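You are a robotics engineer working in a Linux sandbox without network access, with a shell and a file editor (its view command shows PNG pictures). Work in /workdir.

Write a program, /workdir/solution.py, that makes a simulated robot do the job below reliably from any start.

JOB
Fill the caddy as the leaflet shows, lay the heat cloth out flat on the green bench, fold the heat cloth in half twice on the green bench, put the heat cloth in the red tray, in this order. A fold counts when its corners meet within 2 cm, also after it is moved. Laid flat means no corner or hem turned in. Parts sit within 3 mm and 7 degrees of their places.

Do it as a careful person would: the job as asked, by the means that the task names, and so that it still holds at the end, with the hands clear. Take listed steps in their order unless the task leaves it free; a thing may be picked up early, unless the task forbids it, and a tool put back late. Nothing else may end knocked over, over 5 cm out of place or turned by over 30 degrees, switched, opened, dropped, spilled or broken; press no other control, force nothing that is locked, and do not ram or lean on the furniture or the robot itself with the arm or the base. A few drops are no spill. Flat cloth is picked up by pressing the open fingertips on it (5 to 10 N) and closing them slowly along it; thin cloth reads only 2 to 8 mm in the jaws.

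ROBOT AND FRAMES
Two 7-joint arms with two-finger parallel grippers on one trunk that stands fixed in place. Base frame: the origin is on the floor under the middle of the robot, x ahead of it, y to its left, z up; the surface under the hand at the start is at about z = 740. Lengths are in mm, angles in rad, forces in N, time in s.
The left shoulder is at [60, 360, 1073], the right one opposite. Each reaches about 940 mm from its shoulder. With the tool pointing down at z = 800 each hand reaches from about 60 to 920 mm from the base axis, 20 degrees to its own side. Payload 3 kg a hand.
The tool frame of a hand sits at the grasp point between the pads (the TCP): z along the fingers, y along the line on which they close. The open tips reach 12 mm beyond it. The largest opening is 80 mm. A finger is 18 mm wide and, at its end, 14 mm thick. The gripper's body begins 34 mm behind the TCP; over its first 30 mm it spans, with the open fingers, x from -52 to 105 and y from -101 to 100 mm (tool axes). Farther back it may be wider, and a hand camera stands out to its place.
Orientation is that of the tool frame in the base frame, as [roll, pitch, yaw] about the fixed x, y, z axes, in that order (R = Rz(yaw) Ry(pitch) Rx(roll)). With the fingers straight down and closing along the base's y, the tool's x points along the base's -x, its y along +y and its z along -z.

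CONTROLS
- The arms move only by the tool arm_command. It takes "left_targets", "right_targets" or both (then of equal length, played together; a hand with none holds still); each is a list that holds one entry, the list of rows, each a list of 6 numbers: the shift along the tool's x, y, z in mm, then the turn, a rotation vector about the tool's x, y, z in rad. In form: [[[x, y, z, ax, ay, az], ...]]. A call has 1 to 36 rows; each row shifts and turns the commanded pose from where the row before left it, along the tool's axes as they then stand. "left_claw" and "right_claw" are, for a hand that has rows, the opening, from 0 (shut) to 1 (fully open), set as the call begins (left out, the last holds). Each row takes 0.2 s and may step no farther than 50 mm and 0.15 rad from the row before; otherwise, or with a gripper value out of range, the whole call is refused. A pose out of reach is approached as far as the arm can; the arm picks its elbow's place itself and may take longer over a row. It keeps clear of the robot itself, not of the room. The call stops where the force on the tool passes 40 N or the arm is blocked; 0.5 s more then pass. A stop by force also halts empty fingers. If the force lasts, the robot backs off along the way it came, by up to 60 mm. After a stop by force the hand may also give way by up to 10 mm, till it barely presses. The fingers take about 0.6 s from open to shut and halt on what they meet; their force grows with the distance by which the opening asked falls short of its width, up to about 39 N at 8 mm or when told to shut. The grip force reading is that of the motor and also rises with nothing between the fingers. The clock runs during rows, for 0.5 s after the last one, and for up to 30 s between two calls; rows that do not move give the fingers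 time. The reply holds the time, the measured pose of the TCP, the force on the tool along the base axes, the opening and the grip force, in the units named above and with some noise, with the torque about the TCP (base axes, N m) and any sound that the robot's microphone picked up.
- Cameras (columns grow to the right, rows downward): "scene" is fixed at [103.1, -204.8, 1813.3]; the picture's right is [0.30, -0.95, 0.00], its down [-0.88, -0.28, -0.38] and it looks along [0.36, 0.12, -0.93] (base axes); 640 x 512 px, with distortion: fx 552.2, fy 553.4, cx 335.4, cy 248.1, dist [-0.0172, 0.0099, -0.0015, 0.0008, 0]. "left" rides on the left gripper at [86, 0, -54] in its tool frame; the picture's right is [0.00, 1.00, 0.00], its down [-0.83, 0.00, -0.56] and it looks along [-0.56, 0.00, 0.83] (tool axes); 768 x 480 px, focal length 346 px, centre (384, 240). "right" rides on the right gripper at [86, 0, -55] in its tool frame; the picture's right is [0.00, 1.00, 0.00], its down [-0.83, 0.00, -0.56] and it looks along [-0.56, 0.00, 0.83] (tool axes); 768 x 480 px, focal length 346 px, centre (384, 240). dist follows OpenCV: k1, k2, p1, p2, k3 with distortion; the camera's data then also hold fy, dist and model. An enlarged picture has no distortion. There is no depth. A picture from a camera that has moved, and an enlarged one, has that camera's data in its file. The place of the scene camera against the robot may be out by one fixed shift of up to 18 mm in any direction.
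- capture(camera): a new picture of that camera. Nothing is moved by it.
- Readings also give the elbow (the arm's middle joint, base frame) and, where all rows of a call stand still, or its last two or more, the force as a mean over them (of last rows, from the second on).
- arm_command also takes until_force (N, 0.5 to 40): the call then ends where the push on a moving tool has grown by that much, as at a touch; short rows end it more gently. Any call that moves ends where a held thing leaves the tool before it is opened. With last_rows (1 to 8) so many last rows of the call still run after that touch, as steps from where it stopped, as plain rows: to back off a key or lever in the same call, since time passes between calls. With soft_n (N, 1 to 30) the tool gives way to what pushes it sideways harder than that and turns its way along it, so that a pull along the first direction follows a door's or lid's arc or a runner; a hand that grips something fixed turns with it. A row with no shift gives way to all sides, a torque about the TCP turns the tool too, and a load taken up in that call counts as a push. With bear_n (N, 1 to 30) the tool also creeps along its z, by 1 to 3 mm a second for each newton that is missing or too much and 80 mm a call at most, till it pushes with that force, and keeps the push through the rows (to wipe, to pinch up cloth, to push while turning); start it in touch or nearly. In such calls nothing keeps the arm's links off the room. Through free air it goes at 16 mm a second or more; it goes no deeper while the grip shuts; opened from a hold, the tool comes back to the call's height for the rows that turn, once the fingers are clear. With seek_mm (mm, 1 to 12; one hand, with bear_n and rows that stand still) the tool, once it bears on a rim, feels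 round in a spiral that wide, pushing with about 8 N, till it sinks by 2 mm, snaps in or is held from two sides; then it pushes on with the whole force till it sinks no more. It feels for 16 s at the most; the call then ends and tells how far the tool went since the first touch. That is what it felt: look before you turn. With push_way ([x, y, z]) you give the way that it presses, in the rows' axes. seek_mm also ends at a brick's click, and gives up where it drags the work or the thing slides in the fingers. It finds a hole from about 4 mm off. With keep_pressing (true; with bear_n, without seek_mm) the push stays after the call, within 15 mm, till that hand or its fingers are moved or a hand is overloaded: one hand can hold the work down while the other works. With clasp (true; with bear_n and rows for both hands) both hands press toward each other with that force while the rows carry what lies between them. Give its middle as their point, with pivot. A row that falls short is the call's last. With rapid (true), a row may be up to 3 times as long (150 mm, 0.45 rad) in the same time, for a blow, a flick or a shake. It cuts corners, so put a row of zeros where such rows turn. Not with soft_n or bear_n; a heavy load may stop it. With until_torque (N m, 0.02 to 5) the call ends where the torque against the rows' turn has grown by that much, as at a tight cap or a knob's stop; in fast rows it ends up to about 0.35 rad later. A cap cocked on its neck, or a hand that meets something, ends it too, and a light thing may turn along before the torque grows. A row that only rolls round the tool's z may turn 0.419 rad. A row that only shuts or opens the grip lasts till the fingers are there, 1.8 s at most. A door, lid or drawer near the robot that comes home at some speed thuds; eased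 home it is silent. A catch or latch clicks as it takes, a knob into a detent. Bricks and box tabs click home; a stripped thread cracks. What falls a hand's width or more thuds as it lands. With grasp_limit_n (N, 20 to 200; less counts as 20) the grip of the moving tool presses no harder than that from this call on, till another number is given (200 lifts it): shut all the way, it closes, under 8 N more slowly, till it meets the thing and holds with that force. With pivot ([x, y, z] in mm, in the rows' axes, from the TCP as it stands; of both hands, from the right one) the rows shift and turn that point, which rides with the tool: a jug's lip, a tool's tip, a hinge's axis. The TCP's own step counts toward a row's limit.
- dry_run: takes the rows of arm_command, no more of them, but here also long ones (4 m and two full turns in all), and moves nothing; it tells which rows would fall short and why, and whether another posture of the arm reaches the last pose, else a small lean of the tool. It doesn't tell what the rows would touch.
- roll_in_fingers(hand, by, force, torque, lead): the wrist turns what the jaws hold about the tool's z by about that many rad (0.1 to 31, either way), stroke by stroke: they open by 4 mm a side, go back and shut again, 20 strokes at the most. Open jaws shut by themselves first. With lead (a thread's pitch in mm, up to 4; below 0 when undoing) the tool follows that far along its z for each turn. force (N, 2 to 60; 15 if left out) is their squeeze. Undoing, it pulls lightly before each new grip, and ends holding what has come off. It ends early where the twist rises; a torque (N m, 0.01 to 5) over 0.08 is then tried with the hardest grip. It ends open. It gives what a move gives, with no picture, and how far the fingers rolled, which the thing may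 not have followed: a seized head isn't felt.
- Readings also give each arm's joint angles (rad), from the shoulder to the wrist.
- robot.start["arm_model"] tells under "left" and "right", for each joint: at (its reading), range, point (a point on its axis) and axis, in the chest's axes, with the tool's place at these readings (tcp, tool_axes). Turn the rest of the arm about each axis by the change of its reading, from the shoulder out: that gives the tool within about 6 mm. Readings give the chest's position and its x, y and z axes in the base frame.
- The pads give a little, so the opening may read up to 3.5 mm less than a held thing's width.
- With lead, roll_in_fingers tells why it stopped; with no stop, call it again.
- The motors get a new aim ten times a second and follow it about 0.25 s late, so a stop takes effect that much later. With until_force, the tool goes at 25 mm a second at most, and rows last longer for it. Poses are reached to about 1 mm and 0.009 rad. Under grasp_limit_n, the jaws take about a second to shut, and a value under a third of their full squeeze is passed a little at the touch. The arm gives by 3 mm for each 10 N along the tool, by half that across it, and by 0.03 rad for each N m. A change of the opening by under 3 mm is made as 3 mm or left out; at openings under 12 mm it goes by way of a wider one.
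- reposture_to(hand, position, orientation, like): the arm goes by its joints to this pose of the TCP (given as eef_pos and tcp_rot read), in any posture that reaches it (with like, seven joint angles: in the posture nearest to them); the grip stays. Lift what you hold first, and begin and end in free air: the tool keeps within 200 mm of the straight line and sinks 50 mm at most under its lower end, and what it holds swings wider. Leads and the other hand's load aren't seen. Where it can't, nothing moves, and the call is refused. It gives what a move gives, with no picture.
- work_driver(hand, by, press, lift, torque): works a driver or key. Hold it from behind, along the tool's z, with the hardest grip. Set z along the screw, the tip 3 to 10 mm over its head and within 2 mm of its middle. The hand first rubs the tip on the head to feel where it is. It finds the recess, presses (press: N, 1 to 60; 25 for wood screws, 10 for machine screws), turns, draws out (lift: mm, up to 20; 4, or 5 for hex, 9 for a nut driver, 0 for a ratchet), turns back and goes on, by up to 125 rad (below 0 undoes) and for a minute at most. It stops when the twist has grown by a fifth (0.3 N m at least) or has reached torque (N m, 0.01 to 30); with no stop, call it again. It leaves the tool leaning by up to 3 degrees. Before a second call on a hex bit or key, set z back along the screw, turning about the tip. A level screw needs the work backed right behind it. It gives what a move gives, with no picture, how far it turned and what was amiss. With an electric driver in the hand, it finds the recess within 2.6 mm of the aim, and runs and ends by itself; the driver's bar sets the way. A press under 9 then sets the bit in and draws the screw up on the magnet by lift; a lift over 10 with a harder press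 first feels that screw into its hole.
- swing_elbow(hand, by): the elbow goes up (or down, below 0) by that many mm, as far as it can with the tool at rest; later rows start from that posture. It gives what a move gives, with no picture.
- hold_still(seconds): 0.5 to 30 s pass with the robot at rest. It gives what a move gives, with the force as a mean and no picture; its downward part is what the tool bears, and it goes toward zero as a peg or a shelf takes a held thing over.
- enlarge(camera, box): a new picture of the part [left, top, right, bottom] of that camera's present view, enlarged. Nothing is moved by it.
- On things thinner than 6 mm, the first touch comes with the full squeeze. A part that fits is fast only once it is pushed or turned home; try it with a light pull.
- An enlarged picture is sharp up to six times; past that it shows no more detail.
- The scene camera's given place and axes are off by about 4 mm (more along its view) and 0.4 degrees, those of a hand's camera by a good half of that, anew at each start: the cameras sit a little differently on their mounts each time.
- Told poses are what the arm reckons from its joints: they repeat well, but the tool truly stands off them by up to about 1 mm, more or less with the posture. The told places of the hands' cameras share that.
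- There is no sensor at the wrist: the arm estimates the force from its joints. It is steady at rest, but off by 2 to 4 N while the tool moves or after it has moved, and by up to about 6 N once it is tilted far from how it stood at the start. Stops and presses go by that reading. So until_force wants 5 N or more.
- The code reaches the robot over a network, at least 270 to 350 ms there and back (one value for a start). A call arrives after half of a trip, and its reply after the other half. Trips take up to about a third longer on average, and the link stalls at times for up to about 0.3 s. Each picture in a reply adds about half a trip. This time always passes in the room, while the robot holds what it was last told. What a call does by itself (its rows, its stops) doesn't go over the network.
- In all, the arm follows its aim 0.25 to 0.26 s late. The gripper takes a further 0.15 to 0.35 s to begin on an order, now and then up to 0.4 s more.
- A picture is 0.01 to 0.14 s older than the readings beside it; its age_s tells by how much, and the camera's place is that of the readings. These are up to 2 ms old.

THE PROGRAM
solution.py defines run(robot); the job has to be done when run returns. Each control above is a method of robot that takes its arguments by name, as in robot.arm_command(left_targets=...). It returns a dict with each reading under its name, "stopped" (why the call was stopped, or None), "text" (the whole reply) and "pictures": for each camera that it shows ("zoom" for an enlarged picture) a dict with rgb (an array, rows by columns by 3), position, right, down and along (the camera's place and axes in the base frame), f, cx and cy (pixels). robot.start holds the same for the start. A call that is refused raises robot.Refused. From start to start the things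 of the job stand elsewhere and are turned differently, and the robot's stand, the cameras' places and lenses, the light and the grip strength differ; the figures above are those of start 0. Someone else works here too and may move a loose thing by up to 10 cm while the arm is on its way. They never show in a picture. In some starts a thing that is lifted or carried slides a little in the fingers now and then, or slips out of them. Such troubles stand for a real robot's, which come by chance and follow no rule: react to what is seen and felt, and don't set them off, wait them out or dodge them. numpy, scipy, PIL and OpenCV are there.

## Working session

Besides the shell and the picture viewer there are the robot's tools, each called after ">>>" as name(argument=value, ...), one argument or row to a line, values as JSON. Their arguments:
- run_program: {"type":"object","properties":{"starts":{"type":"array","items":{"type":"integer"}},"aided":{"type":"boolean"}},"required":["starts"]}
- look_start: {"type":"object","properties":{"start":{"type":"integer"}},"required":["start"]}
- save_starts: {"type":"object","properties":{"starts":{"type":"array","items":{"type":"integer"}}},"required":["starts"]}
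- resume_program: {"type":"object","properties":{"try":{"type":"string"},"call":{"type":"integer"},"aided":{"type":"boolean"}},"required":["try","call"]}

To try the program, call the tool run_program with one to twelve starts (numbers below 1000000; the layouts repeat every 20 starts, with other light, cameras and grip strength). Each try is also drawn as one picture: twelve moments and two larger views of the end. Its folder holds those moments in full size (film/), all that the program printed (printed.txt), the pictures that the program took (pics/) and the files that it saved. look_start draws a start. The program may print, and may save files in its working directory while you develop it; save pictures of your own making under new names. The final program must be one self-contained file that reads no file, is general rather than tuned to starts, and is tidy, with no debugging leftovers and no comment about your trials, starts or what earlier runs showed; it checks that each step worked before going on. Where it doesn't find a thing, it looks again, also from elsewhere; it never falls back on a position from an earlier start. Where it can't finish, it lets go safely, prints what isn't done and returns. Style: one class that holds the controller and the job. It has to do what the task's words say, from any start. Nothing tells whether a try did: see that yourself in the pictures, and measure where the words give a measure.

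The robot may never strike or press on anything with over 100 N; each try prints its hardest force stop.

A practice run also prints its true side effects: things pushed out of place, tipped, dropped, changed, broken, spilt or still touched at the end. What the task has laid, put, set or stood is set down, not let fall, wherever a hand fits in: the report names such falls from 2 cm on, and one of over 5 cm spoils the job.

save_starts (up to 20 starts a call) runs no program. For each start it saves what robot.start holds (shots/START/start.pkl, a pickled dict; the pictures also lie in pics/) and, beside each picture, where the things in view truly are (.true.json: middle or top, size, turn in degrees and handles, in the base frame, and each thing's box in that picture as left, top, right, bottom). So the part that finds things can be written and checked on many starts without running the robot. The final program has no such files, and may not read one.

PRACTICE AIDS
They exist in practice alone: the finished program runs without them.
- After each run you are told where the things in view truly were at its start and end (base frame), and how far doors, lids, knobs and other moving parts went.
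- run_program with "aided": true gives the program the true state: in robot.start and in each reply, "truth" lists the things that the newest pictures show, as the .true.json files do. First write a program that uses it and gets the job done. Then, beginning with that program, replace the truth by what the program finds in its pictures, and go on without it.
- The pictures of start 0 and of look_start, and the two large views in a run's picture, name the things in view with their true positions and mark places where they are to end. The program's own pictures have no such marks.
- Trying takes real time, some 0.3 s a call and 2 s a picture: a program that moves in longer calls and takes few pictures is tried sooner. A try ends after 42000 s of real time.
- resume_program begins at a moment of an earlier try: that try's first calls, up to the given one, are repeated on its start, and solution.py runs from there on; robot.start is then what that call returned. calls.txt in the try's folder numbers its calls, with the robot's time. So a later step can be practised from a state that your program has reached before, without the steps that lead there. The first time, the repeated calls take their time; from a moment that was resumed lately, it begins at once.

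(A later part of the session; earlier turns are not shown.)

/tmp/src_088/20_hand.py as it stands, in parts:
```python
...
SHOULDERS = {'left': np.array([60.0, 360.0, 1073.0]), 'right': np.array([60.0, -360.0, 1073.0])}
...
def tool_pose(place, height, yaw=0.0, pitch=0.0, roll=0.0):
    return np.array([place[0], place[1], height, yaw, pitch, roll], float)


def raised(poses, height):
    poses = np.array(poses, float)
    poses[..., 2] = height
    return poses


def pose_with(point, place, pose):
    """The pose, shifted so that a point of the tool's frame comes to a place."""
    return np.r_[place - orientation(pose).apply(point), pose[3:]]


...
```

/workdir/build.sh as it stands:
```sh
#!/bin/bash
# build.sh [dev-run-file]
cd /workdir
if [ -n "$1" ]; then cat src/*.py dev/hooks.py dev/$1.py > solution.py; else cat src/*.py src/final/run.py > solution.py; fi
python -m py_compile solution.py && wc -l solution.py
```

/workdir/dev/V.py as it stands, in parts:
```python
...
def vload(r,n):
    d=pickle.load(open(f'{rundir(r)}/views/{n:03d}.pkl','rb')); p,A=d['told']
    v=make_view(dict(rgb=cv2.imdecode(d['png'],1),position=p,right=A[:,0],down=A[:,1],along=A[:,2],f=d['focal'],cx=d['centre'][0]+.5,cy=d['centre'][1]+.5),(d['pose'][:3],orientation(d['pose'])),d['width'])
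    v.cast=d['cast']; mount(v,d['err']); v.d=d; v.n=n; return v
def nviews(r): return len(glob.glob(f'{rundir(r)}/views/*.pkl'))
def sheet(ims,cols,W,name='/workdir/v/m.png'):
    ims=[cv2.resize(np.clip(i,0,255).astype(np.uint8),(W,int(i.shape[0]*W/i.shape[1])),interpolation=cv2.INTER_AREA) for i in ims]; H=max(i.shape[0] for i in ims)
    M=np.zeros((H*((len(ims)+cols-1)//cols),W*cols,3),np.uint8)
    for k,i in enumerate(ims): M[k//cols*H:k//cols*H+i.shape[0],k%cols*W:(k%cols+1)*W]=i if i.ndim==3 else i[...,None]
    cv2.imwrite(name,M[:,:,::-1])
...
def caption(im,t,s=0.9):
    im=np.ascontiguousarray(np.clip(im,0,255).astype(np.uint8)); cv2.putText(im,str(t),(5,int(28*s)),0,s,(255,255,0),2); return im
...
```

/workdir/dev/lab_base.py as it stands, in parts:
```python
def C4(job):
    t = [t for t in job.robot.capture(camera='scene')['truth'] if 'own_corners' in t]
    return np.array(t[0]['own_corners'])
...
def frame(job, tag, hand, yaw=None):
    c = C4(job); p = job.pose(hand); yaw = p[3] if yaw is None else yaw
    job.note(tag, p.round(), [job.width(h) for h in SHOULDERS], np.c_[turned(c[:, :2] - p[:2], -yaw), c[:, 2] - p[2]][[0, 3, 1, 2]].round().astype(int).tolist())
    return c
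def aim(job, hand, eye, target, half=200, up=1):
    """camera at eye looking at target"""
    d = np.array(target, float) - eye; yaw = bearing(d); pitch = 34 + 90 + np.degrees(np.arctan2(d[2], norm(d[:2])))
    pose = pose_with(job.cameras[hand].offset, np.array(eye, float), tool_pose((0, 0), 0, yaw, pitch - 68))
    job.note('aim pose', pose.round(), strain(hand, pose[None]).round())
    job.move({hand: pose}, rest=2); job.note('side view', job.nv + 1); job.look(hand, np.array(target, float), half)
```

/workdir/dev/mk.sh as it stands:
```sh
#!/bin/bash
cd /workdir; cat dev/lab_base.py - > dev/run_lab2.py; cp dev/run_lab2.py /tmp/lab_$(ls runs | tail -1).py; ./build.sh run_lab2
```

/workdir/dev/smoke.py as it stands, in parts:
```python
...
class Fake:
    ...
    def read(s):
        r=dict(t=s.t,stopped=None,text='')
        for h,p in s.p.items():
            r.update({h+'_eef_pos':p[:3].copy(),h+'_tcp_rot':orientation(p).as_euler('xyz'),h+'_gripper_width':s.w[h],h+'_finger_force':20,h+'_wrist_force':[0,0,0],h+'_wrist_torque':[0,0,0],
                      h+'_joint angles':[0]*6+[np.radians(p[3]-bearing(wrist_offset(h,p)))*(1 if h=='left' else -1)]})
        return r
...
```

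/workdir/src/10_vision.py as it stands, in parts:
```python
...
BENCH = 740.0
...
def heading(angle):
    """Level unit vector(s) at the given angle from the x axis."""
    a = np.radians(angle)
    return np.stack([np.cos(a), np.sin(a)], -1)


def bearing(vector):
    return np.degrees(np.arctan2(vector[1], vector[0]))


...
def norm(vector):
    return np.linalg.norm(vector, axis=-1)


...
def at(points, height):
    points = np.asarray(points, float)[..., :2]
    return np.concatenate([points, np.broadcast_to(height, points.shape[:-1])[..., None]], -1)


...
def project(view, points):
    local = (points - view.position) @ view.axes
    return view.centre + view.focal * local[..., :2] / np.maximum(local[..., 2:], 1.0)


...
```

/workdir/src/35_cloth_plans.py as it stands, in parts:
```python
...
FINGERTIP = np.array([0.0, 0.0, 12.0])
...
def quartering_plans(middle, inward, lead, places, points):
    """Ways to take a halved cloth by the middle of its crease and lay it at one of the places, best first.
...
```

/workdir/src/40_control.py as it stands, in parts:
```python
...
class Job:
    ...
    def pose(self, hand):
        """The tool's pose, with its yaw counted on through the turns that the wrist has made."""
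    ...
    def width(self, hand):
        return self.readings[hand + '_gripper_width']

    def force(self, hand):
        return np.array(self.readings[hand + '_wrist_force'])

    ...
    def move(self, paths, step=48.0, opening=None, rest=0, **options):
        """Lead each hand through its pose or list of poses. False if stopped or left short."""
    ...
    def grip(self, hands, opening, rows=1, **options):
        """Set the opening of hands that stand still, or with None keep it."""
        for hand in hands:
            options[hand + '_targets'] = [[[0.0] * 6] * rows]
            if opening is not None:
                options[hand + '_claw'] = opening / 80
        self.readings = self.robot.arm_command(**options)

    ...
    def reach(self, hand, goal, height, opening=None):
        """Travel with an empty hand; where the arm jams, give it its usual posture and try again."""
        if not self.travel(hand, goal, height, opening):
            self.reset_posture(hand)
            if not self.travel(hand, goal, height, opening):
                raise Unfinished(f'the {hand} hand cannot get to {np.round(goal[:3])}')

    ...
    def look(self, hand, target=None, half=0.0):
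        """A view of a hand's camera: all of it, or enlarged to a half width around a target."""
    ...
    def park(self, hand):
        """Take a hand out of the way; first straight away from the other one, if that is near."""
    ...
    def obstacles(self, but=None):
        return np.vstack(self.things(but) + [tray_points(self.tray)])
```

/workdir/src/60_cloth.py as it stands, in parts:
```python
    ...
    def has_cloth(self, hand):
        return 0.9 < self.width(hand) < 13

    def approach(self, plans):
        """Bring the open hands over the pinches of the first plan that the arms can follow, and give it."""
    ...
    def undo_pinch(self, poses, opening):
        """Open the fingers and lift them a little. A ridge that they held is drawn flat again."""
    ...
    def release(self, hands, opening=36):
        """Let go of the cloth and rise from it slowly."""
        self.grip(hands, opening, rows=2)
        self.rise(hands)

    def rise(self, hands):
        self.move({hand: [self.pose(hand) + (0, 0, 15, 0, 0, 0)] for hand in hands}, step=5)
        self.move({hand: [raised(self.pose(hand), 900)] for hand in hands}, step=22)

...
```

```bash
cd /workdir && dev/mk.sh <<'E'
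def exp(job, L):
    job.missed = []
    A = L.mid + L.v * 160 - L.u * 168; inward = -L.v
    for d in (36, 44):
        spot = A + L.u * d + inward * 17
        pinch = pose_with(FINGERTIP, at(spot, BENCH + 3.4), tool_pose(spot, 0, bearing(inward), -22))
        if d == 36: job.park('right'); job.reach('left', raised(pinch, 880), 960, 42)
        job.note(job.pinch({'left': pinch}, {'left': 10}), job.width('left'))
        job.note('side view', job.nv + 1); job.look('left', at(spot, BENCH), 80)
        if job.has_cloth('left'): break
        job.undo_pinch({'left': pinch}, 42)
    for d, z, p in ((30, 120, 10), (70, 200, 35), (110, 280, 45)):
        job.move({'left': pinch + np.r_[L.u * d + inward * d * 0.4, z, 0, p, 0]}, step=15, rest=3); frame(job, 'lift', 'left')
        job.note('side view', job.nv + 1); job.look('right', job.pose('left')[:3] - (0, 0, 100), 220)
    job.move({'right': tool_pose((330, -330), 1000, 50, 75)})
    for p in (23, 5, 40, 23):
        job.move({'left': tool_pose((560, 60), 1170, -90, p)}, step=20, rest=6); frame(job, 'hang', 'left')
        job.note('side view', job.nv + 1); job.look('right', job.pose('left')[:3] - (0, 0, 170), 260)
E
```

```text
2263 solution.py
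```

>>> resume_program(
  try="062_start116",
  call=239,
  aided=true,
)

```text
start 116: the program ran to its end; ended at 570 s after 34 calls; force stops 0; side effects: kit tray was pushed out of place; heat cloth is still touched; picture: runs/091_start116/film.png
truly, at the start (base frame, mm): wooden caddy middle [519.0, 327.0, 757.0], turned -82.0 degrees; green stringer tube middle [617.0, 415.0, 797.0], turned -101.0 degrees; red stringer tube middle [622.0, 293.0, 797.0], turned -71.0 degrees; blue stringer tube middle [617.0, 201.0, 797.0], turned -62.0 degrees; black stringer tube middle [615.0, 124.0, 797.0], turned -69.0 degrees; short candle middle [412.0, 466.0, 779.0], turned -113.0 degrees; short candle middle [356.0, 261.0, 779.0], turned -127.0 degrees; candle block middle [559.0, 172.0, 765.0], turned -37.0 degrees; glue bottle middle [445.0, 543.0, 784.0], turned 109.0 degrees; heat cloth middle [537.0, -24.0, 759.0], its own corners [[526.0, 71.0, 747.0], [455.0, -52.0, 741.0], [499.0, -168.0, 741.0], [672.0, 14.0, 741.0]], 30% lying open; green bench top [670.0, -7.0, 740.0], turned 90.0 degrees; kit tray top [540.0, -385.0, 744.0], turned -90.0 degrees; leaflet middle [829.0, 302.0, 873.0], turned -99.0 degrees; red tray middle [540.0, -385.0, 755.0], turned -90.0 degrees
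truly, at the end (base frame, mm): wooden caddy middle [519.0, 328.0, 757.0], turned -83.0 degrees; green stringer tube middle [556.0, 269.0, 805.0], turned -104.0 degrees; red stringer tube middle [539.0, 394.0, 805.0], turned -71.0 degrees; blue stringer tube middle [550.0, 311.0, 805.0], turned -63.0 degrees; black stringer tube middle [545.0, 352.0, 805.0], turned -62.0 degrees; short candle middle [490.0, 343.0, 787.0], turned -150.0 degrees; short candle middle [484.0, 384.0, 787.0], turned -128.0 degrees; candle block middle [493.0, 306.0, 773.0], turned -82.0 degrees; glue bottle middle [500.0, 264.0, 792.0], turned 107.0 degrees; heat cloth middle [564.0, 76.0, 1010.0], its own corners [[534.0, 23.0, 1028.0], [526.0, 95.0, 847.0], [529.0, 112.0, 839.0], [530.0, 40.0, 1024.0]], 11% lying open; green bench top [670.0, -7.0, 740.0], turned 90.0 degrees; kit tray top [541.0, -470.0, 744.0], turned -90.0 degrees; red tray middle [541.0, -470.0, 755.0], turned -90.0 degrees
```

```bash
cd /workdir && cut -c1-200 runs/091_start116/log.txt | grep -v "side view"; C=4 W=400 python dev/V.py 091 0:
```

```text
[515] start [[-173, -4, 1], [-169, 0, 0], [162, -4, 2], [169, 0, 3]]
[535] pinch [('left', (758.4), 4.4, 22.9)]
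[535] ['left'] 4.4
[539] lift [ 562.   44.  875. -136.  -12.   -0.] [4.4, 80.0] [[21, -42, -108], [17, -23, -125], [131, 232, -132], [129, 240, -131]]
[543] lift [ 578.    2.  954. -136.   13.    0.] [4.4, 80.0] [[43, -31, -132], [24, -34, -141], [90, 133, -211], [90, 141, -211]]
[547] lift [ 594.  -37. 1035. -136.   23.    0.] [4.4, 80.0] [[43, -23, -142], [21, -32, -146], [13, 6, -292], [13, 14, -292]]
[552] move (['the right forearm leant on something, up to 59 N', 'hardest press of base, trunk or arm so far: 33 N', 'stopped in row 1 (right hand): the arm was blocked (forearm on something outside);
[556] hang [ 560.   60. 1170.  -90.   23.    0.] [4.2, 80.0] [[37, -28, -141], [21, -32, -146], [-37, -38, -323], [-53, -35, -331]]
[560] hang [ 560.   60. 1170.  -90.    5.   -0.] [4.2, 80.0] [[40, -26, -130], [17, -29, -138], [17, -5, -331], [-1, -21, -339]]
[564] hang [ 560.   60. 1169.  -90.   40.   -0.] [4.2, 80.0] [[28, -25, -148], [14, -27, -151], [-71, -29, -311], [-80, -12, -321]]
[568] hang [ 560.   60. 1171.  -90.   23.   -0.] [4.2, 80.0] [[36, -25, -143], [19, -29, -147], [-30, -37, -324], [-47, -36, -332]]
[568] end
```

View /workdir/v/m.png

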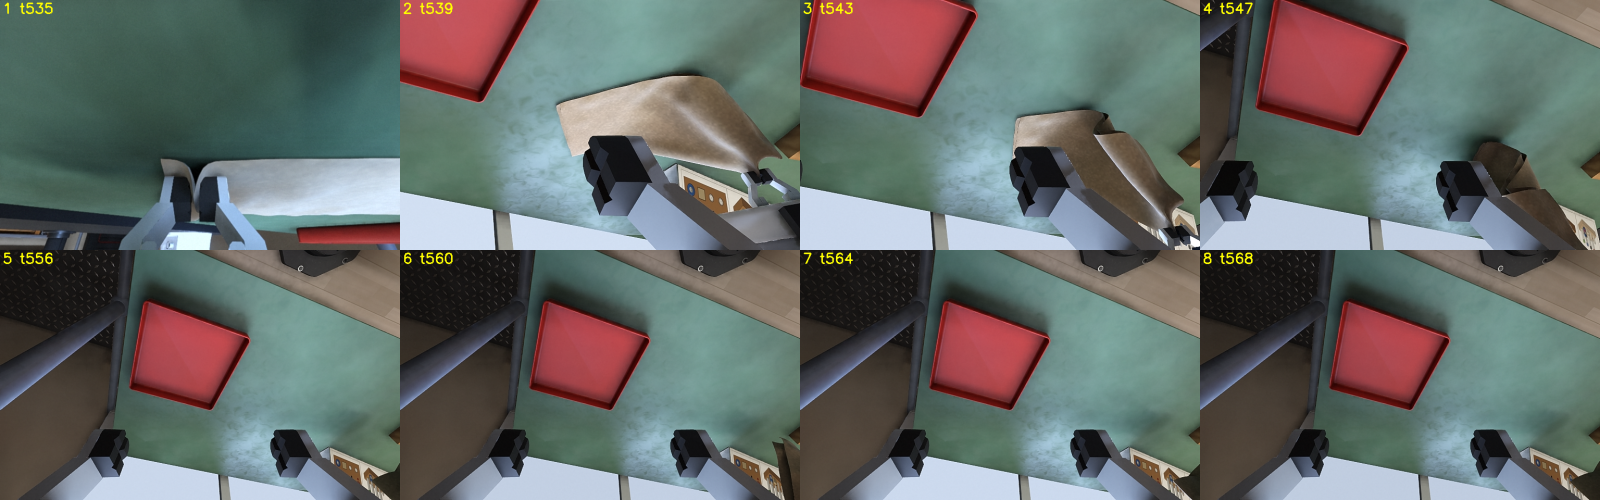

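```bash
cd /workdir && grep -n "capture\|arm_command" runs/091_start116/calls.txt | tail -24 | tr '\n' ';'; dev/mk.sh <<'E'
def exp(job, L):
    job.missed = []
    A = L.mid + L.v * 160 - L.u * 168; inward = -L.v
    spot = A + L.u * 36 + inward * 17
    pinch = pose_with(FINGERTIP, at(spot, BENCH + 3.4), tool_pose(spot, 0, bearing(inward), -22))
    job.park('right'); job.reach('left', raised(pinch, 880), 960, 42)
    job.note(job.pinch({'left': pinch}, {'left': 10}), job.width('left'))
    for d, z, p in ((30, 120, 10), (70, 200, 35), (110, 280, 45)):
        job.move({'left': pinch + np.r_[L.u * d + inward * d * 0.4, z, 0, p, 0]}, step=15)
    job.move({'left': tool_pose((600, 60), 1170, -90, 23)}, step=20)
    job.move({'right': tool_pose((420, -150), 1040, 45, -48)})
    for yaw, p in ((-90, 23), (-45, 23), (0, 23), (-135, 23), (-180, 23), (-225, 23), (-135, 60), (-135, -22)):
        job.move({'left': tool_pose((600, 60), 1170, yaw, p)}, step=20, rest=6); frame(job, 'hang', 'left')
        job.note('side view', job.nv + 1); job.look('right', job.pose('left')[:3] - (0, 0, 150), 200)
E
```

```text
242:242 515.9 s capture;243:243 516.5 s capture;244:244 522.2 s arm_command;245:245 524.7 s arm_command;246:246 527.7 s arm_command;247:247 529.2 s arm_command;248:248 531.6 s arm_command;249:249 533.4 s arm_command;250:250 535.4 s arm_command;252:252 539.2 s arm_command;253:253 539.6 s capture;255:255 543.3 s arm_command;256:256 543.7 s capture;258:258 547.4 s arm_command;259:259 547.8 s capture;261:261 552.2 s arm_command;262:262 556.1 s arm_command;263:263 556.5 s capture;265:265 559.9 s arm_command;266:266 560.4 s capture;268:268 564.2 s arm_command;269:269 564.6 s capture;271:271 568.1 s arm_command;272:272 568.6 s capture;2259 solution.py
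```

>>> resume_program(
  try="062_start116",
  call=239,
  aided=true,
)

```text
start 116: the program ran to its end; ended at 586 s after 40 calls; force stops 0; side effects: kit tray was pushed out of place; heat cloth is still touched; picture: runs/092_start116/film.png
truly, at the start (base frame, mm): wooden caddy middle [519.0, 327.0, 757.0], turned -82.0 degrees; green stringer tube middle [617.0, 415.0, 797.0], turned -101.0 degrees; red stringer tube middle [622.0, 293.0, 797.0], turned -71.0 degrees; blue stringer tube middle [617.0, 201.0, 797.0], turned -62.0 degrees; black stringer tube middle [615.0, 124.0, 797.0], turned -69.0 degrees; short candle middle [412.0, 466.0, 779.0], turned -113.0 degrees; short candle middle [356.0, 261.0, 779.0], turned -127.0 degrees; candle block middle [559.0, 172.0, 765.0], turned -37.0 degrees; glue bottle middle [445.0, 543.0, 784.0], turned 109.0 degrees; heat cloth middle [537.0, -24.0, 759.0], its own corners [[526.0, 71.0, 747.0], [455.0, -52.0, 741.0], [499.0, -168.0, 741.0], [672.0, 14.0, 741.0]], 30% lying open; green bench top [670.0, -7.0, 740.0], turned 90.0 degrees; kit tray top [540.0, -385.0, 744.0], turned -90.0 degrees; leaflet middle [829.0, 302.0, 873.0], turned -99.0 degrees; red tray middle [540.0, -385.0, 755.0], turned -90.0 degrees
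truly, at the end (base frame, mm): wooden caddy middle [519.0, 328.0, 757.0], turned -83.0 degrees; green stringer tube middle [556.0, 269.0, 805.0], turned -104.0 degrees; red stringer tube middle [539.0, 394.0, 805.0], turned -71.0 degrees; blue stringer tube middle [550.0, 311.0, 805.0], turned -63.0 degrees; black stringer tube middle [545.0, 352.0, 805.0], turned -62.0 degrees; short candle middle [490.0, 343.0, 787.0], turned -150.0 degrees; short candle middle [484.0, 384.0, 787.0], turned -128.0 degrees; candle block middle [493.0, 306.0, 773.0], turned -82.0 degrees; glue bottle middle [500.0, 264.0, 792.0], turned 107.0 degrees; heat cloth middle [585.0, 40.0, 1010.0], its own corners [[555.0, 70.0, 1060.0], [604.0, -4.0, 849.0], [569.0, 38.0, 832.0], [563.0, 67.0, 1043.0]], 9% lying open; green bench top [670.0, -7.0, 740.0], turned 90.0 degrees; kit tray top [541.0, -470.0, 744.0], turned -90.0 degrees
```

```bash
cd /workdir && cut -c1-200 runs/092_start116/log.txt | grep -v "side view"; cat > dev/U.py <<'E'
# U.py RUN [a:b] : upright side views with true corners
exec(open('/workdir/dev/V.py').read().split("if __name__")[0])
r=sys.argv[1]; ns=eval(f'list(range(1,{nviews(r)}+1))[{sys.argv[2] if len(sys.argv)>2 else ":"}]'); ims=[]
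for n in ns:
    v=vload(r,n); im=np.ascontiguousarray(np.clip((v.rgb/np.percentile(v.rgb,97))**0.7*255,0,255).astype(np.uint8))
    for t in v.d['truth'] or []:
        if 'own_corners' in t:
            for i,p in enumerate(project(v,np.array(t['own_corners'],float))): cv2.circle(im,(int(p[0]),int(p[1])),3,[(255,0,0),(0,255,0),(0,128,255),(255,255,0)][i],-1)
    if v.axes[2,1]>0: im=im[::-1,::-1]
    x=int(os.environ.get('X',144)); ims.append(caption(im[:,x:im.shape[1]-x],f"{n} t{v.d['t']:.0f}"))
sheet(ims,int(os.environ.get('C',4)),int(os.environ.get('W',380)))
E
python dev/U.py 092
```

```text
[515] start [[-173, -4, 1], [-169, 0, 0], [162, -4, 2], [169, 0, 3]]
[535] pinch [('left', (758.2), 4.2, 23.1)]
[535] ['left'] 4.2
[550] hang [ 600.   61. 1170.  -90.   23.    0.] [4.2, 80.0] [[34, -28, -140], [17, -31, -146], [-35, -36, -324], [-52, -35, -332]]
[554] hang [ 600.   59. 1170.  -45.   23.   -0.] [4.0, 80.0] [[35, -26, -141], [16, -30, -146], [-36, -34, -323], [-53, -33, -331]]
[558] hang [ 600.   60. 1170.   -0.   23.    0.] [4.0, 80.0] [[39, -25, -141], [20, -31, -146], [-41, -34, -323], [-58, -30, -331]]
[565] hang [ 600.   60. 1170. -135.   23.    0.] [3.8, 80.0] [[32, -35, -141], [20, -32, -147], [-44, -36, -323], [-60, -30, -331]]
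[570] hang [ 600.   60. 1170. -180.   23.   -0.] [3.6, 80.0] [[30, -37, -142], [19, -32, -147], [-45, -35, -323], [-62, -30, -331]]
[574] hang [ 600.   60. 1170. -225.   23.    0.] [3.6, 80.0] [[29, -39, -141], [18, -30, -147], [-48, -35, -322], [-64, -27, -330]]
[580] hang [ 600.   60. 1170. -136.   60.   -0.] [3.4, 80.0] [[-7, -26, -150], [-11, -23, -148], [-82, -30, -298], [-90, -11, -307]]
[585] hang [ 600.   60. 1170. -135.  -22.    0.] [3.4, 80.0] [[21, -40, -109], [19, -32, -127], [45, 47, -321], [38, -8, -338]]
[585] end
```

View /workdir/v/m.png

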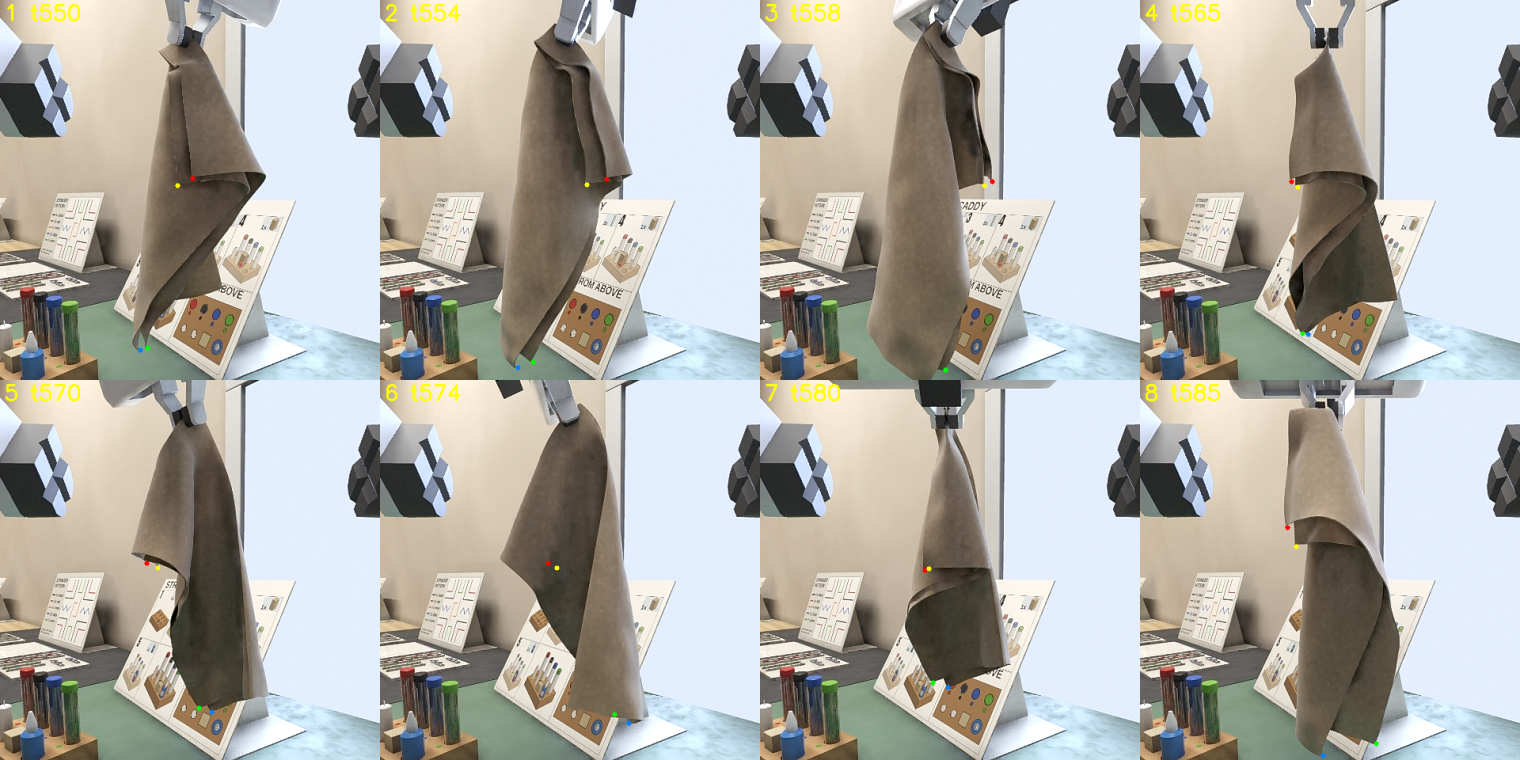

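```bash
cd /workdir
python - <<'E'
s=open('/workdir/dev/lab_base.py').read()
s=s[:s.index('def aim(')]+'''def aim(job, hand, eye, target, half=200, go=True):
    d = np.array(target, float) - eye; pitch = -56 - np.degrees(np.arctan2(d[2], norm(d[:2])))
    pose = pose_with(job.cameras[hand].offset, np.array(eye, float), tool_pose((0, 0), 0, bearing(d), pitch))
    if go: job.move({hand: pose}, rest=2, step=30)
    job.look(hand, np.array(target, float), half)
'''
open('/workdir/dev/lab_base.py','w').write(s)
E
dev/mk.sh <<'E'
def exp(job, L):
    job.missed = []
    inward = -L.v; spot = L.mid + L.v * 160 + inward * 17
    pinch = pose_with(FINGERTIP, at(spot, BENCH + 3.4), tool_pose(spot, 0, bearing(inward), -22))
    job.park('right'); job.reach('left', raised(pinch, 880), 960, 42)
    job.note(job.pinch({'left': pinch}, {'left': 10}), job.width('left'))
    job.move({'right': tool_pose(L.mid + inward * 100, 1000, 44, -30)})
    for d, z, p in ((0, 30, 0), (8, 60, 3), (20, 90, 7), (30, 120, 10), (50, 160, 22), (70, 200, 33), (90, 265, 45), (90, 330, 45)):
        job.move({'left': pinch + np.r_[inward * d, z, 0, p, 0]}, step=10, rest=3); frame(job, 'lift', 'left')
        M = at(spot + inward * (d + 140 - 0.12 * z), BENCH + max(z * 0.45, z - 115))
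        aim(job, 'right', at(M[:2] + inward * 230, max(M[2] - 60, 810)), M, 70 + 0.15 * z)
    aim(job, 'right', at(M[:2] + inward * 200, 810), M, 50)
    job.move({'left': job.pose('left') + (0, 0, 0, 90, 0, 0)}, rest=5); frame(job, 'turned', 'left')
    aim(job, 'right', at(M[:2] + inward * 200, 900), job.pose('left')[:3] - (0, 0, 120), 150)
E
```

```text
2258 solution.py
```

>>> resume_program(
  try="062_start116",
  call=239,
  aided=true,
)

```text
start 116: the program ran to its end; ended at 589 s after 49 calls; force stops 0; side effects: kit tray was pushed out of place; heat cloth is still touched; picture: runs/093_start116/film.png
truly, at the start (base frame, mm): wooden caddy middle [519.0, 327.0, 757.0], turned -82.0 degrees; green stringer tube middle [617.0, 415.0, 797.0], turned -101.0 degrees; red stringer tube middle [622.0, 293.0, 797.0], turned -71.0 degrees; blue stringer tube middle [617.0, 201.0, 797.0], turned -62.0 degrees; black stringer tube middle [615.0, 124.0, 797.0], turned -69.0 degrees; short candle middle [412.0, 466.0, 779.0], turned -113.0 degrees; short candle middle [356.0, 261.0, 779.0], turned -127.0 degrees; candle block middle [559.0, 172.0, 765.0], turned -37.0 degrees; glue bottle middle [445.0, 543.0, 784.0], turned 109.0 degrees; heat cloth middle [537.0, -24.0, 759.0], its own corners [[526.0, 71.0, 747.0], [455.0, -52.0, 741.0], [499.0, -168.0, 741.0], [672.0, 14.0, 741.0]], 30% lying open; green bench top [670.0, -7.0, 740.0], turned 90.0 degrees; kit tray top [540.0, -385.0, 744.0], turned -90.0 degrees; leaflet middle [829.0, 302.0, 873.0], turned -99.0 degrees; red tray middle [540.0, -385.0, 755.0], turned -90.0 degrees
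truly, at the end (base frame, mm): wooden caddy middle [519.0, 328.0, 757.0], turned -83.0 degrees; green stringer tube middle [556.0, 269.0, 805.0], turned -104.0 degrees; red stringer tube middle [539.0, 394.0, 805.0], turned -71.0 degrees; blue stringer tube middle [550.0, 311.0, 805.0], turned -63.0 degrees; black stringer tube middle [545.0, 352.0, 805.0], turned -62.0 degrees; short candle middle [490.0, 343.0, 787.0], turned -150.0 degrees; short candle middle [484.0, 384.0, 787.0], turned -128.0 degrees; candle block middle [493.0, 306.0, 773.0], turned -82.0 degrees; glue bottle middle [500.0, 264.0, 792.0], turned 107.0 degrees; heat cloth middle [573.0, -80.0, 967.0], its own corners [[562.0, -105.0, 856.0], [579.0, -87.0, 862.0], [566.0, -83.0, 856.0], [557.0, -96.0, 857.0]], 11% lying open; green bench top [670.0, -7.0, 740.0], turned 90.0 degrees; kit tray top [541.0, -470.0, 744.0], turned -90.0 degrees; red tray middle [541.0, -470.0, 755.0], turned -90.0 degrees
CRASH
```

```bash
cd /workdir && cut -c1-200 runs/093_start116/log.txt | grep -v "side view"; C=5 W=330 python dev/U.py 093
```

```text
[515] start [[-173, -4, 1], [-169, 0, 0], [162, -4, 2], [169, 0, 3]]
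[536] pinch [('left', (757.0), 4.6, 14.1)]
[536] ['left'] 4.6
[540] lift [ 641.  -22.  784. -135.  -22.   -0.] [4.6, 80.0] [[133, -167, -42], [131, -163, -44], [136, 155, -42], [133, 162, -40]]
[547] lift [ 636.  -27.  814. -136.  -19.   -0.] [4.6, 80.0] [[117, -160, -71], [116, -156, -73], [118, 151, -71], [114, 158, -70]]
[552] lift [ 627.  -36.  845. -136.  -15.    0.] [4.6, 80.0] [[94, -151, -102], [93, -147, -104], [93, 141, -102], [89, 147, -102]]
[556] lift [ 619.  -43.  874. -136.  -12.   -0.] [4.6, 80.0] [[77, -128, -131], [76, -123, -133], [71, 123, -131], [66, 128, -130]]
[562] lift [ 606.  -57.  914. -136.    0.    0.] [4.6, 80.0] [[39, -91, -171], [39, -87, -173], [30, 83, -170], [24, 85, -170]]
[567] lift [ 591.  -71.  955. -136.   11.   -0.] [4.6, 80.0] [[21, -50, -214], [23, -42, -214], [26, 23, -214], [17, 25, -214]]
[572] lift [ 577.  -85. 1020. -136.   23.    0.] [4.6, 80.0] [[1, -23, -228], [-3, -21, -227], [5, 1, -221], [-7, -7, -227]]
[578] lift [ 576.  -84. 1084. -136.   23.    0.] [4.6, 80.0] [[1, -24, -228], [-3, -22, -227], [5, 0, -222], [-7, -7, -228]]
[580] move (["right hand out of reach, approached as far as the arm can: row 1 (row 1: the arm would meet the robot's body; short by 21.0 mm and 0.0 rad)"], [('right', ([ 389., -268.,  894.,   44.,  -
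[588] turned [ 576.  -84. 1083.  -46.   23.    0.] [3.8, 80.0] [[6, -24, -227], [-4, -22, -226], [5, 0, -221], [-7, -6, -227]]
[588] Traceback (most recent call last):
  File "solution.py", line 2167, in guarded
    try: f(job)
         ~^^^^^
  File "solution.py", line 2235, in <lambda>
    guarded(restore(robot, '043'), lambda job: exp(job, Lab(job)))
                                               ~~~^^^^^^^^^^^^^^^
  File "solution.py", line 2258, in exp
    aim(job, 'right', at(M[:2] + inward * 200, 900), job.pose('left')[:3] - (0, 0, 120), 150)
    ~~~^^^^^^^^^^^^^^^^^^^^^^^^^^^^^^^^^^^^^^^^^^^^^^^^^^^^^^^^^^^^^^^^^^^^^^^^^^^^^^^^^^^^^^
  File "solution.py", line 2243, in aim
    if go: job.move({hand: pose}, rest=2, step=30)
           ~~~~~~~~^^^^^^^^^^^^^^^^^^^^^^^^^^^^^^^
  File "solution.py", line 2107, in g
    r = f(self, *a, **k); t = show(self, r, a)
  File "solution.py", line 1193, in move
    self.readings = self.robot.arm_command(**command)
                    ~~~~~~~~~~~~~~~~~~~~~~^^^^^^^^^^^
  File "solution.py", line 2131, in g
    r = f(**k)
           ~~~~~~~~~~~~^^
Refused: row 2 steps farther than a row can; nothing moved

[588] end
```

View /workdir/v/m.png

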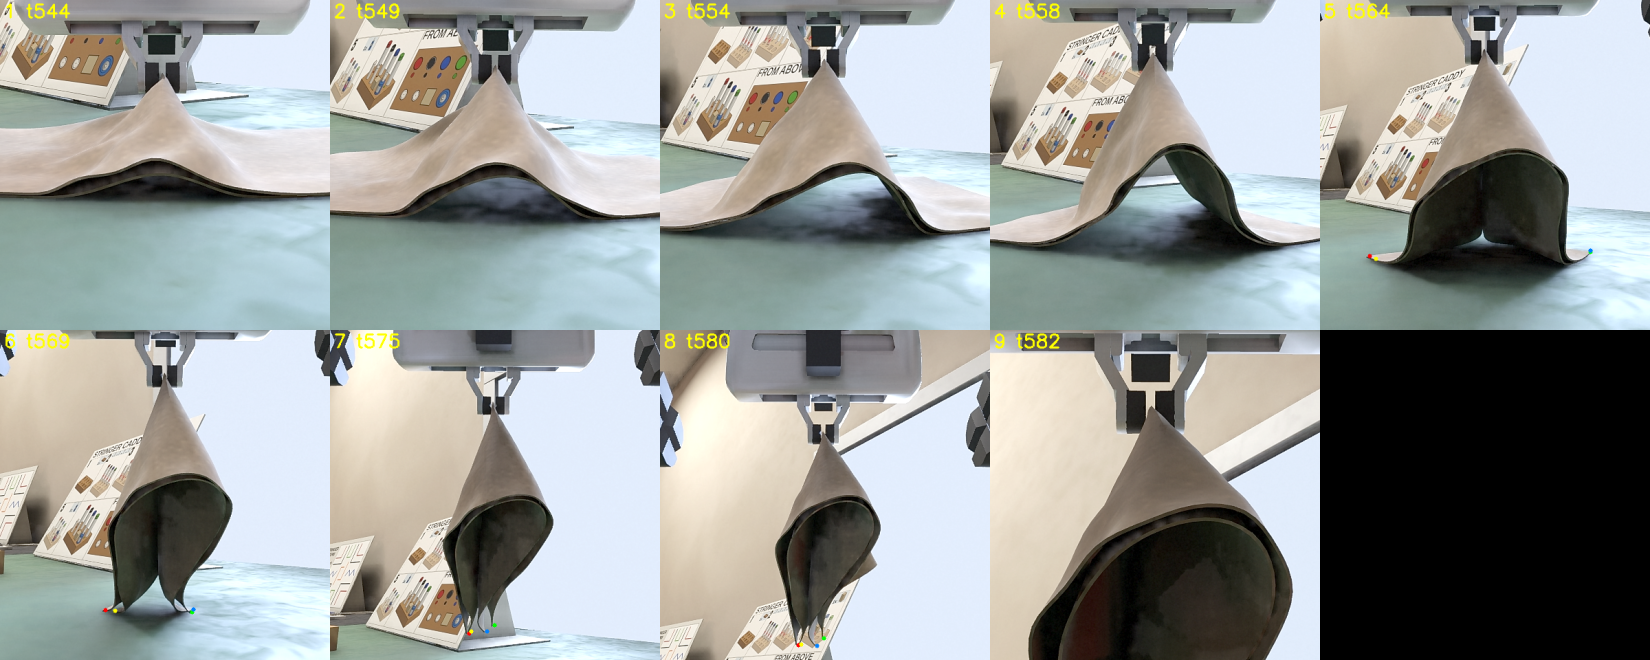

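```bash
cd /workdir
cat >> dev/lab_base.py <<'E'
def variant(job):
    lines = open('/workdir/dev/variants.txt').read().strip().split('\n'); open('/workdir/dev/variants.txt', 'w').write('\n'.join(lines[1:]))
    job.note('VARIANT', lines[0]); return Record(**eval('dict(' + lines[0] + ')'))
def stack(job, tag, angle, twist, order):
    """corners: toward crease 2, toward spine, z"""
    c = C4(job)[order]; d = max(norm(a - b) for a, b in combinations(c, 2)); z = c[:, 2] - 741; c = c[:, :2] - c[1, :2]
    job.note(tag, 'crease', (c @ heading(angle + twist)).round().astype(int), 'spine', (c @ heading(angle - twist)).round().astype(int), 'z', z.astype(int), round(d), [job.width(h) for h in SHOULDERS])
E
dev/mk.sh <<'E'
def exp(job, L):
    V = variant(job); job.missed = []
    inward = -L.v; middle = L.mid + L.v * 159.3; lead = bearing(-L.u); order = [0, 3, 2, 1]
    plan = job.approach(quartering_plans(middle - inward * (17 - V.inset), inward, lead, [np.array([490, -50, 133.9])], job.obstacles()))
    hand, = plan.poses; path = plan.paths[hand]
    job.note(hand, plan.poses[hand], job.pinch(plan.poses, {hand: 10}, 7), job.width(hand))
    job.look(hand, job.pose(hand)[:3], 35)
    for first, last, step, rest in ((None, 2, 15, 0), (2, 4, 25, 4), (4, 6, 35, 0), (6, 8, 18, 0)):
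        job.move({hand: path[first:last]}, step=step, rest=rest); stack(job, 'fold', 133.9, plan.twist, order)
    job.move({hand: path[8:]}, step=4, rest=3); job.release([hand], 18); stack(job, 'laid', 133.9, plan.twist, order)
E
printf 'inset=9\ninset=4\n' > dev/variants.txt
```

```text
2261 solution.py
```

>>> resume_program(
  try="062_start116",
  call=239,
  aided=true,
)

```text
start 116: the program ran to its end; ended at 566 s after 27 calls; force stops 0; side effects: kit tray was pushed out of place; picture: runs/094_start116/film.png
truly, at the start (base frame, mm): wooden caddy middle [519.0, 327.0, 757.0], turned -82.0 degrees; green stringer tube middle [617.0, 415.0, 797.0], turned -101.0 degrees; red stringer tube middle [622.0, 293.0, 797.0], turned -71.0 degrees; blue stringer tube middle [617.0, 201.0, 797.0], turned -62.0 degrees; black stringer tube middle [615.0, 124.0, 797.0], turned -69.0 degrees; short candle middle [412.0, 466.0, 779.0], turned -113.0 degrees; short candle middle [356.0, 261.0, 779.0], turned -127.0 degrees; candle block middle [559.0, 172.0, 765.0], turned -37.0 degrees; glue bottle middle [445.0, 543.0, 784.0], turned 109.0 degrees; heat cloth middle [537.0, -24.0, 759.0], its own corners [[526.0, 71.0, 747.0], [455.0, -52.0, 741.0], [499.0, -168.0, 741.0], [672.0, 14.0, 741.0]], 30% lying open; green bench top [670.0, -7.0, 740.0], turned 90.0 degrees; kit tray top [540.0, -385.0, 744.0], turned -90.0 degrees; leaflet middle [829.0, 302.0, 873.0], turned -99.0 degrees; red tray middle [540.0, -385.0, 755.0], turned -90.0 degrees
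truly, at the end (base frame, mm): wooden caddy middle [519.0, 328.0, 757.0], turned -83.0 degrees; green stringer tube middle [556.0, 269.0, 805.0], turned -104.0 degrees; red stringer tube middle [539.0, 394.0, 805.0], turned -71.0 degrees; blue stringer tube middle [550.0, 311.0, 805.0], turned -63.0 degrees; black stringer tube middle [545.0, 352.0, 805.0], turned -62.0 degrees; short candle middle [490.0, 343.0, 787.0], turned -150.0 degrees; short candle middle [484.0, 384.0, 787.0], turned -128.0 degrees; candle block middle [493.0, 306.0, 773.0], turned -82.0 degrees; glue bottle middle [500.0, 264.0, 792.0], turned 107.0 degrees; heat cloth middle [491.0, -60.0, 747.0], its own corners [[555.0, -146.0, 741.0], [561.0, -146.0, 745.0], [577.0, -137.0, 746.0], [570.0, -138.0, 741.0]], 26% lying open; green bench top [670.0, -7.0, 740.0], turned 90.0 degrees
```

>>> resume_program(
  try="062_start116",
  call=239,
  aided=true,
)

```text
start 116: the program ran to its end; ended at 517 s after 4 calls; force stops 0; side effects: kit tray was pushed out of place; picture: runs/095_start116/film.png
truly, at the start (base frame, mm): wooden caddy middle [519.0, 327.0, 757.0], turned -82.0 degrees; green stringer tube middle [617.0, 415.0, 797.0], turned -101.0 degrees; red stringer tube middle [622.0, 293.0, 797.0], turned -71.0 degrees; blue stringer tube middle [617.0, 201.0, 797.0], turned -62.0 degrees; black stringer tube middle [615.0, 124.0, 797.0], turned -69.0 degrees; short candle middle [412.0, 466.0, 779.0], turned -113.0 degrees; short candle middle [356.0, 261.0, 779.0], turned -127.0 degrees; candle block middle [559.0, 172.0, 765.0], turned -37.0 degrees; glue bottle middle [445.0, 543.0, 784.0], turned 109.0 degrees; heat cloth middle [537.0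, -24.0, 759.0], its own corners [[526.0, 71.0, 747.0], [455.0, -52.0, 741.0], [499.0, -168.0, 741.0], [672.0, 14.0, 741.0]], 30% lying open; green bench top [670.0, -7.0, 740.0], turned 90.0 degrees; kit tray top [540.0, -385.0, 744.0], turned -90.0 degrees; leaflet middle [829.0, 302.0, 873.0], turned -99.0 degrees; red tray middle [540.0, -385.0, 755.0], turned -90.0 degrees
truly, at the end (base frame, mm): wooden caddy middle [519.0, 328.0, 757.0], turned -83.0 degrees; green stringer tube middle [556.0, 269.0, 805.0], turned -104.0 degrees; red stringer tube middle [539.0, 394.0, 805.0], turned -71.0 degrees; blue stringer tube middle [550.0, 311.0, 805.0], turned -63.0 degrees; black stringer tube middle [545.0, 352.0, 805.0], turned -62.0 degrees; short candle middle [490.0, 343.0, 787.0], turned -150.0 degrees; short candle middle [484.0, 384.0, 787.0], turned -128.0 degrees; candle block middle [493.0, 306.0, 773.0], turned -82.0 degrees; glue bottle middle [500.0, 264.0, 792.0], turned 107.0 degrees; heat cloth middle [588.0, -73.0, 742.0], its own corners [[412.0, -4.0, 742.0], [646.0, -244.0, 743.0], [653.0, -246.0, 744.0], [418.0, -4.0, 741.0]], 52% lying open; green bench top [670.0, -7.0, 740.0], turned 90.0 degrees; kit tray top [541.0, -470.0, 744.0], turned -90.0 degrees; red tray middle [541.0, -470.0, 755.0], turned -90.0 degrees
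CRASH
```

```bash
cd /workdir; cut -c1-200 runs/09[45]_start116/log.txt | grep -v "side view"; cat > dev/W.py <<'E'
# W.py run:n,n ... : raw views, brightened
exec(open('/workdir/dev/V.py').read().split("if __name__")[0])
ims=[]; x=int(os.environ.get('X',0))
for a in sys.argv[1:]:
    r,ns=a.split(':')
    for n in ns.split(','):
        v=vload(r,int(n)); im=v.rgb[:,x:v.rgb.shape[1]-x]; im=np.clip((im/np.percentile(im,97))**0.7*255,0,255); ims.append(caption(im,f"{r[:3]}.{n} w{v.d['width']}",0.8))
sheet(ims,int(os.environ.get('C',4)),int(os.environ.get('W',400)))
E
X=144 C=2 W=300 python dev/W.py 094:1 095:1
```

```text
[515] start [[-173, -4, 1], [-169, 0, 0], [162, -4, 2], [169, 0, 3]]
[515] VARIANT inset=9
[539] pinch [('right', (756.5), 5.0, 3.8)]
[540] pinch [('right', (756.5), 5.0, 3.6)]
[540] right [646.44 -17.05 754.53  44.22  22.     0.  ] ['right'] 5.0
[546] fold crease [ 12   0 -12  -7] spine [  3   0  -3 -15] z [46 46 46 54] 27 [80.0, 5.0]
[550] fold crease [ 13   0 -13  -7] spine [  1   0  -3 -18] z [13 13 13 22] 29 [80.0, 5.0]
[553] fold crease [ 16   0 -17  -2] spine [-6  0  3 -7] z [1 0 1 3] 34 [80.0, 5.0]
[556] fold crease [16  0 -6 10] spine [-8  0  2 -7] z [0 0 5 3] 25 [80.0, 5.2]
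[565] laid crease [15  0 -7  9] spine [-8  0  1 -8] z [0 0 5 4] 24 [80.0, 17.8]
[565] end
[515] start [[-173, -4, 1], [-169, 0, 0], [162, -4, 2], [169, 0, 3]]
[515] VARIANT inset=4
[515] Traceback (most recent call last):
  File "solution.py", line 2167, in guarded
    try: f(job)
         ~^^^^^
  File "solution.py", line 2235, in <lambda>
    guarded(restore(robot, '043'), lambda job: exp(job, Lab(job)))
                                               ~~~^^^^^^^^^^^^^^^
  File "solution.py", line 2256, in exp
    hand, = plan.poses; path = plan.paths[hand]
            ^^^^^^^^^^
AttributeError: 'NoneType' object has no attribute 'poses'

[515] endTraceback (most recent call last):
  File "/workdir/dev/W.py", line 7, in <module>
    v=vload(r,int(n)); im=v.rgb[:,x:v.rgb.shape[1]-x]; im=np.clip((im/np.percentile(im,97))**0.7*255,0,255); ims.append(caption(im,f"{r[:3]}.{n} w{v.d['width']}",0.8))
  File "<string>", line 7, in vload
FileNotFoundError: [Errno 2] No such file or directory: '/workdir/runs/095_start116/views/001.pkl'
```

```bash
cd /workdir
cat >> dev/lab_base.py <<'E'
def loop_view(job, M, along, hand='right'):
    eye = at(M - along * 130, BENCH + 45); d = at(M, BENCH + 8) - eye
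    pose = pose_with(job.cameras[hand].offset, eye, tool_pose((0, 0), 0, bearing(d), -56 - np.degrees(np.arctan2(d[2], norm(d[:2])))))
    job.reach(hand, pose, 950, 80); job.look(hand, at(M, BENCH + 10), 32); job.note('view', job.nv); job.rise([hand])
def fold2(job, path, hand, twist, order, angle=133.9, bend=True):
    for first, last, step, rest in ((None, 2, 15, 0), (2, 4, 25, 4), (4, 6, 35, 0), (6, 8, 18, 0)):
        job.move({hand: path[first:last]}, step=step, rest=rest)
        if last in (4, 8): stack(job, 'fold', angle, twist, order)
    if bend: job.move({hand: path[8:]}, step=4, rest=3); job.release([hand], 18); stack(job, 'laid', angle, twist, order)
E
dev/mk.sh <<'E'
def exp(job, L):
    V = variant(job); job.missed = []
    inward = -L.v; middle = L.mid + L.v * 159.3; lead = bearing(-L.u); order = [0, 3, 2, 1]
    plan = job.approach(quartering_plans(middle - inward * (17 - V.inset), inward, lead, [np.array([490, -50, 133.9])], job.obstacles()))
    hand, = plan.poses; path = plan.paths[hand]; tw = plan.twist
    job.note(hand, plan.poses[hand], job.pinch(plan.poses, {hand: 10}, 7), job.width(hand))
    fold2(job, path, hand, tw, order)
    n, s = heading(133.9 + tw), heading(133.9 - tw); c = C4(job)[3, :2]; M = c + n * 165
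    loop_view(job, M, s)
    for back in (130, 95, 60, 25):
        pose = pose_with(FINGERTIP, at(M + s * back - n * 6, BENCH + 4.5), tool_pose((0, 0), 0, bearing(s) + V.yaw))
        if back == 130: job.reach('right', raised(pose, 830), 900, 0)
        job.move({'right': pose + (0, 0, 30, 0, 0, 0)}, step=15); job.move({'right': pose}, step=4, rest=2); f = job.force('right')[2]
        job.move({'right': pose + (0, 0, 30, 0, 0, 0)}, step=15); stack(job, f'pressed {f}', 133.9, tw, order)
    loop_view(job, M, s)
    job.reach('right', raised(path[-1], 830), 900, 36); job.move({'right': path[-1] + (0, 0, 2, 0, 0, 0)}, step=8); job.grip(['right'], 0, rows=5); job.note('regrip', job.width('right'))
    job.move({'right': path[-1] + (0, 0, 120, 0, 0, 0)}, step=15)
    fold2(job, np.vstack([path[2], path[2], path[2:]]), hand, tw, order)
    loop_view(job, C4(job)[3, :2] + n * 165, s)
E
printf 'inset=17,yaw=0\n' > dev/variants.txt
```

```text
2279 solution.py
```

>>> resume_program(
  try="062_start116",
  call=239,
  aided=true,
)

```text
start 116: the program ran to its end; ended at 652 s after 69 calls; force stops 0; side effects: kit tray was pushed out of place; picture: runs/096_start116/film.png
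truly, at the start (base frame, mm): wooden caddy middle [519.0, 327.0, 757.0], turned -82.0 degrees; green stringer tube middle [617.0, 415.0, 797.0], turned -101.0 degrees; red stringer tube middle [622.0, 293.0, 797.0], turned -71.0 degrees; blue stringer tube middle [617.0, 201.0, 797.0], turned -62.0 degrees; black stringer tube middle [615.0, 124.0, 797.0], turned -69.0 degrees; short candle middle [412.0, 466.0, 779.0], turned -113.0 degrees; short candle middle [356.0, 261.0, 779.0], turned -127.0 degrees; candle block middle [559.0, 172.0, 765.0], turned -37.0 degrees; glue bottle middle [445.0, 543.0, 784.0], turned 109.0 degrees; heat cloth middle [537.0, -24.0, 759.0], its own corners [[526.0, 71.0, 747.0], [455.0, -52.0, 741.0], [499.0, -168.0, 741.0], [672.0, 14.0, 741.0]], 30% lying open; green bench top [670.0, -7.0, 740.0], turned 90.0 degrees; kit tray top [540.0, -385.0, 744.0], turned -90.0 degrees; leaflet middle [829.0, 302.0, 873.0], turned -99.0 degrees; red tray middle [540.0, -385.0, 755.0], turned -90.0 degrees
truly, at the end (base frame, mm): wooden caddy middle [519.0, 328.0, 757.0], turned -83.0 degrees; green stringer tube middle [556.0, 269.0, 805.0], turned -104.0 degrees; red stringer tube middle [539.0, 394.0, 805.0], turned -71.0 degrees; blue stringer tube middle [550.0, 311.0, 805.0], turned -63.0 degrees; black stringer tube middle [545.0, 352.0, 805.0], turned -62.0 degrees; short candle middle [490.0, 343.0, 787.0], turned -150.0 degrees; short candle middle [484.0, 384.0, 787.0], turned -128.0 degrees; candle block middle [493.0, 306.0, 773.0], turned -82.0 degrees; glue bottle middle [500.0, 264.0, 792.0], turned 107.0 degrees; heat cloth middle [489.0, -48.0, 743.0], its own corners [[561.0, -131.0, 741.0], [559.0, -131.0,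 746.0], [571.0, -128.0, 747.0], [571.0, -126.0, 741.0]], 27% lying open; green bench top [670.0, -7.0, 740.0], turned 90.0 degrees; red tray middle [541.0, -470.0, 755.0], turned -90.0 degrees
```

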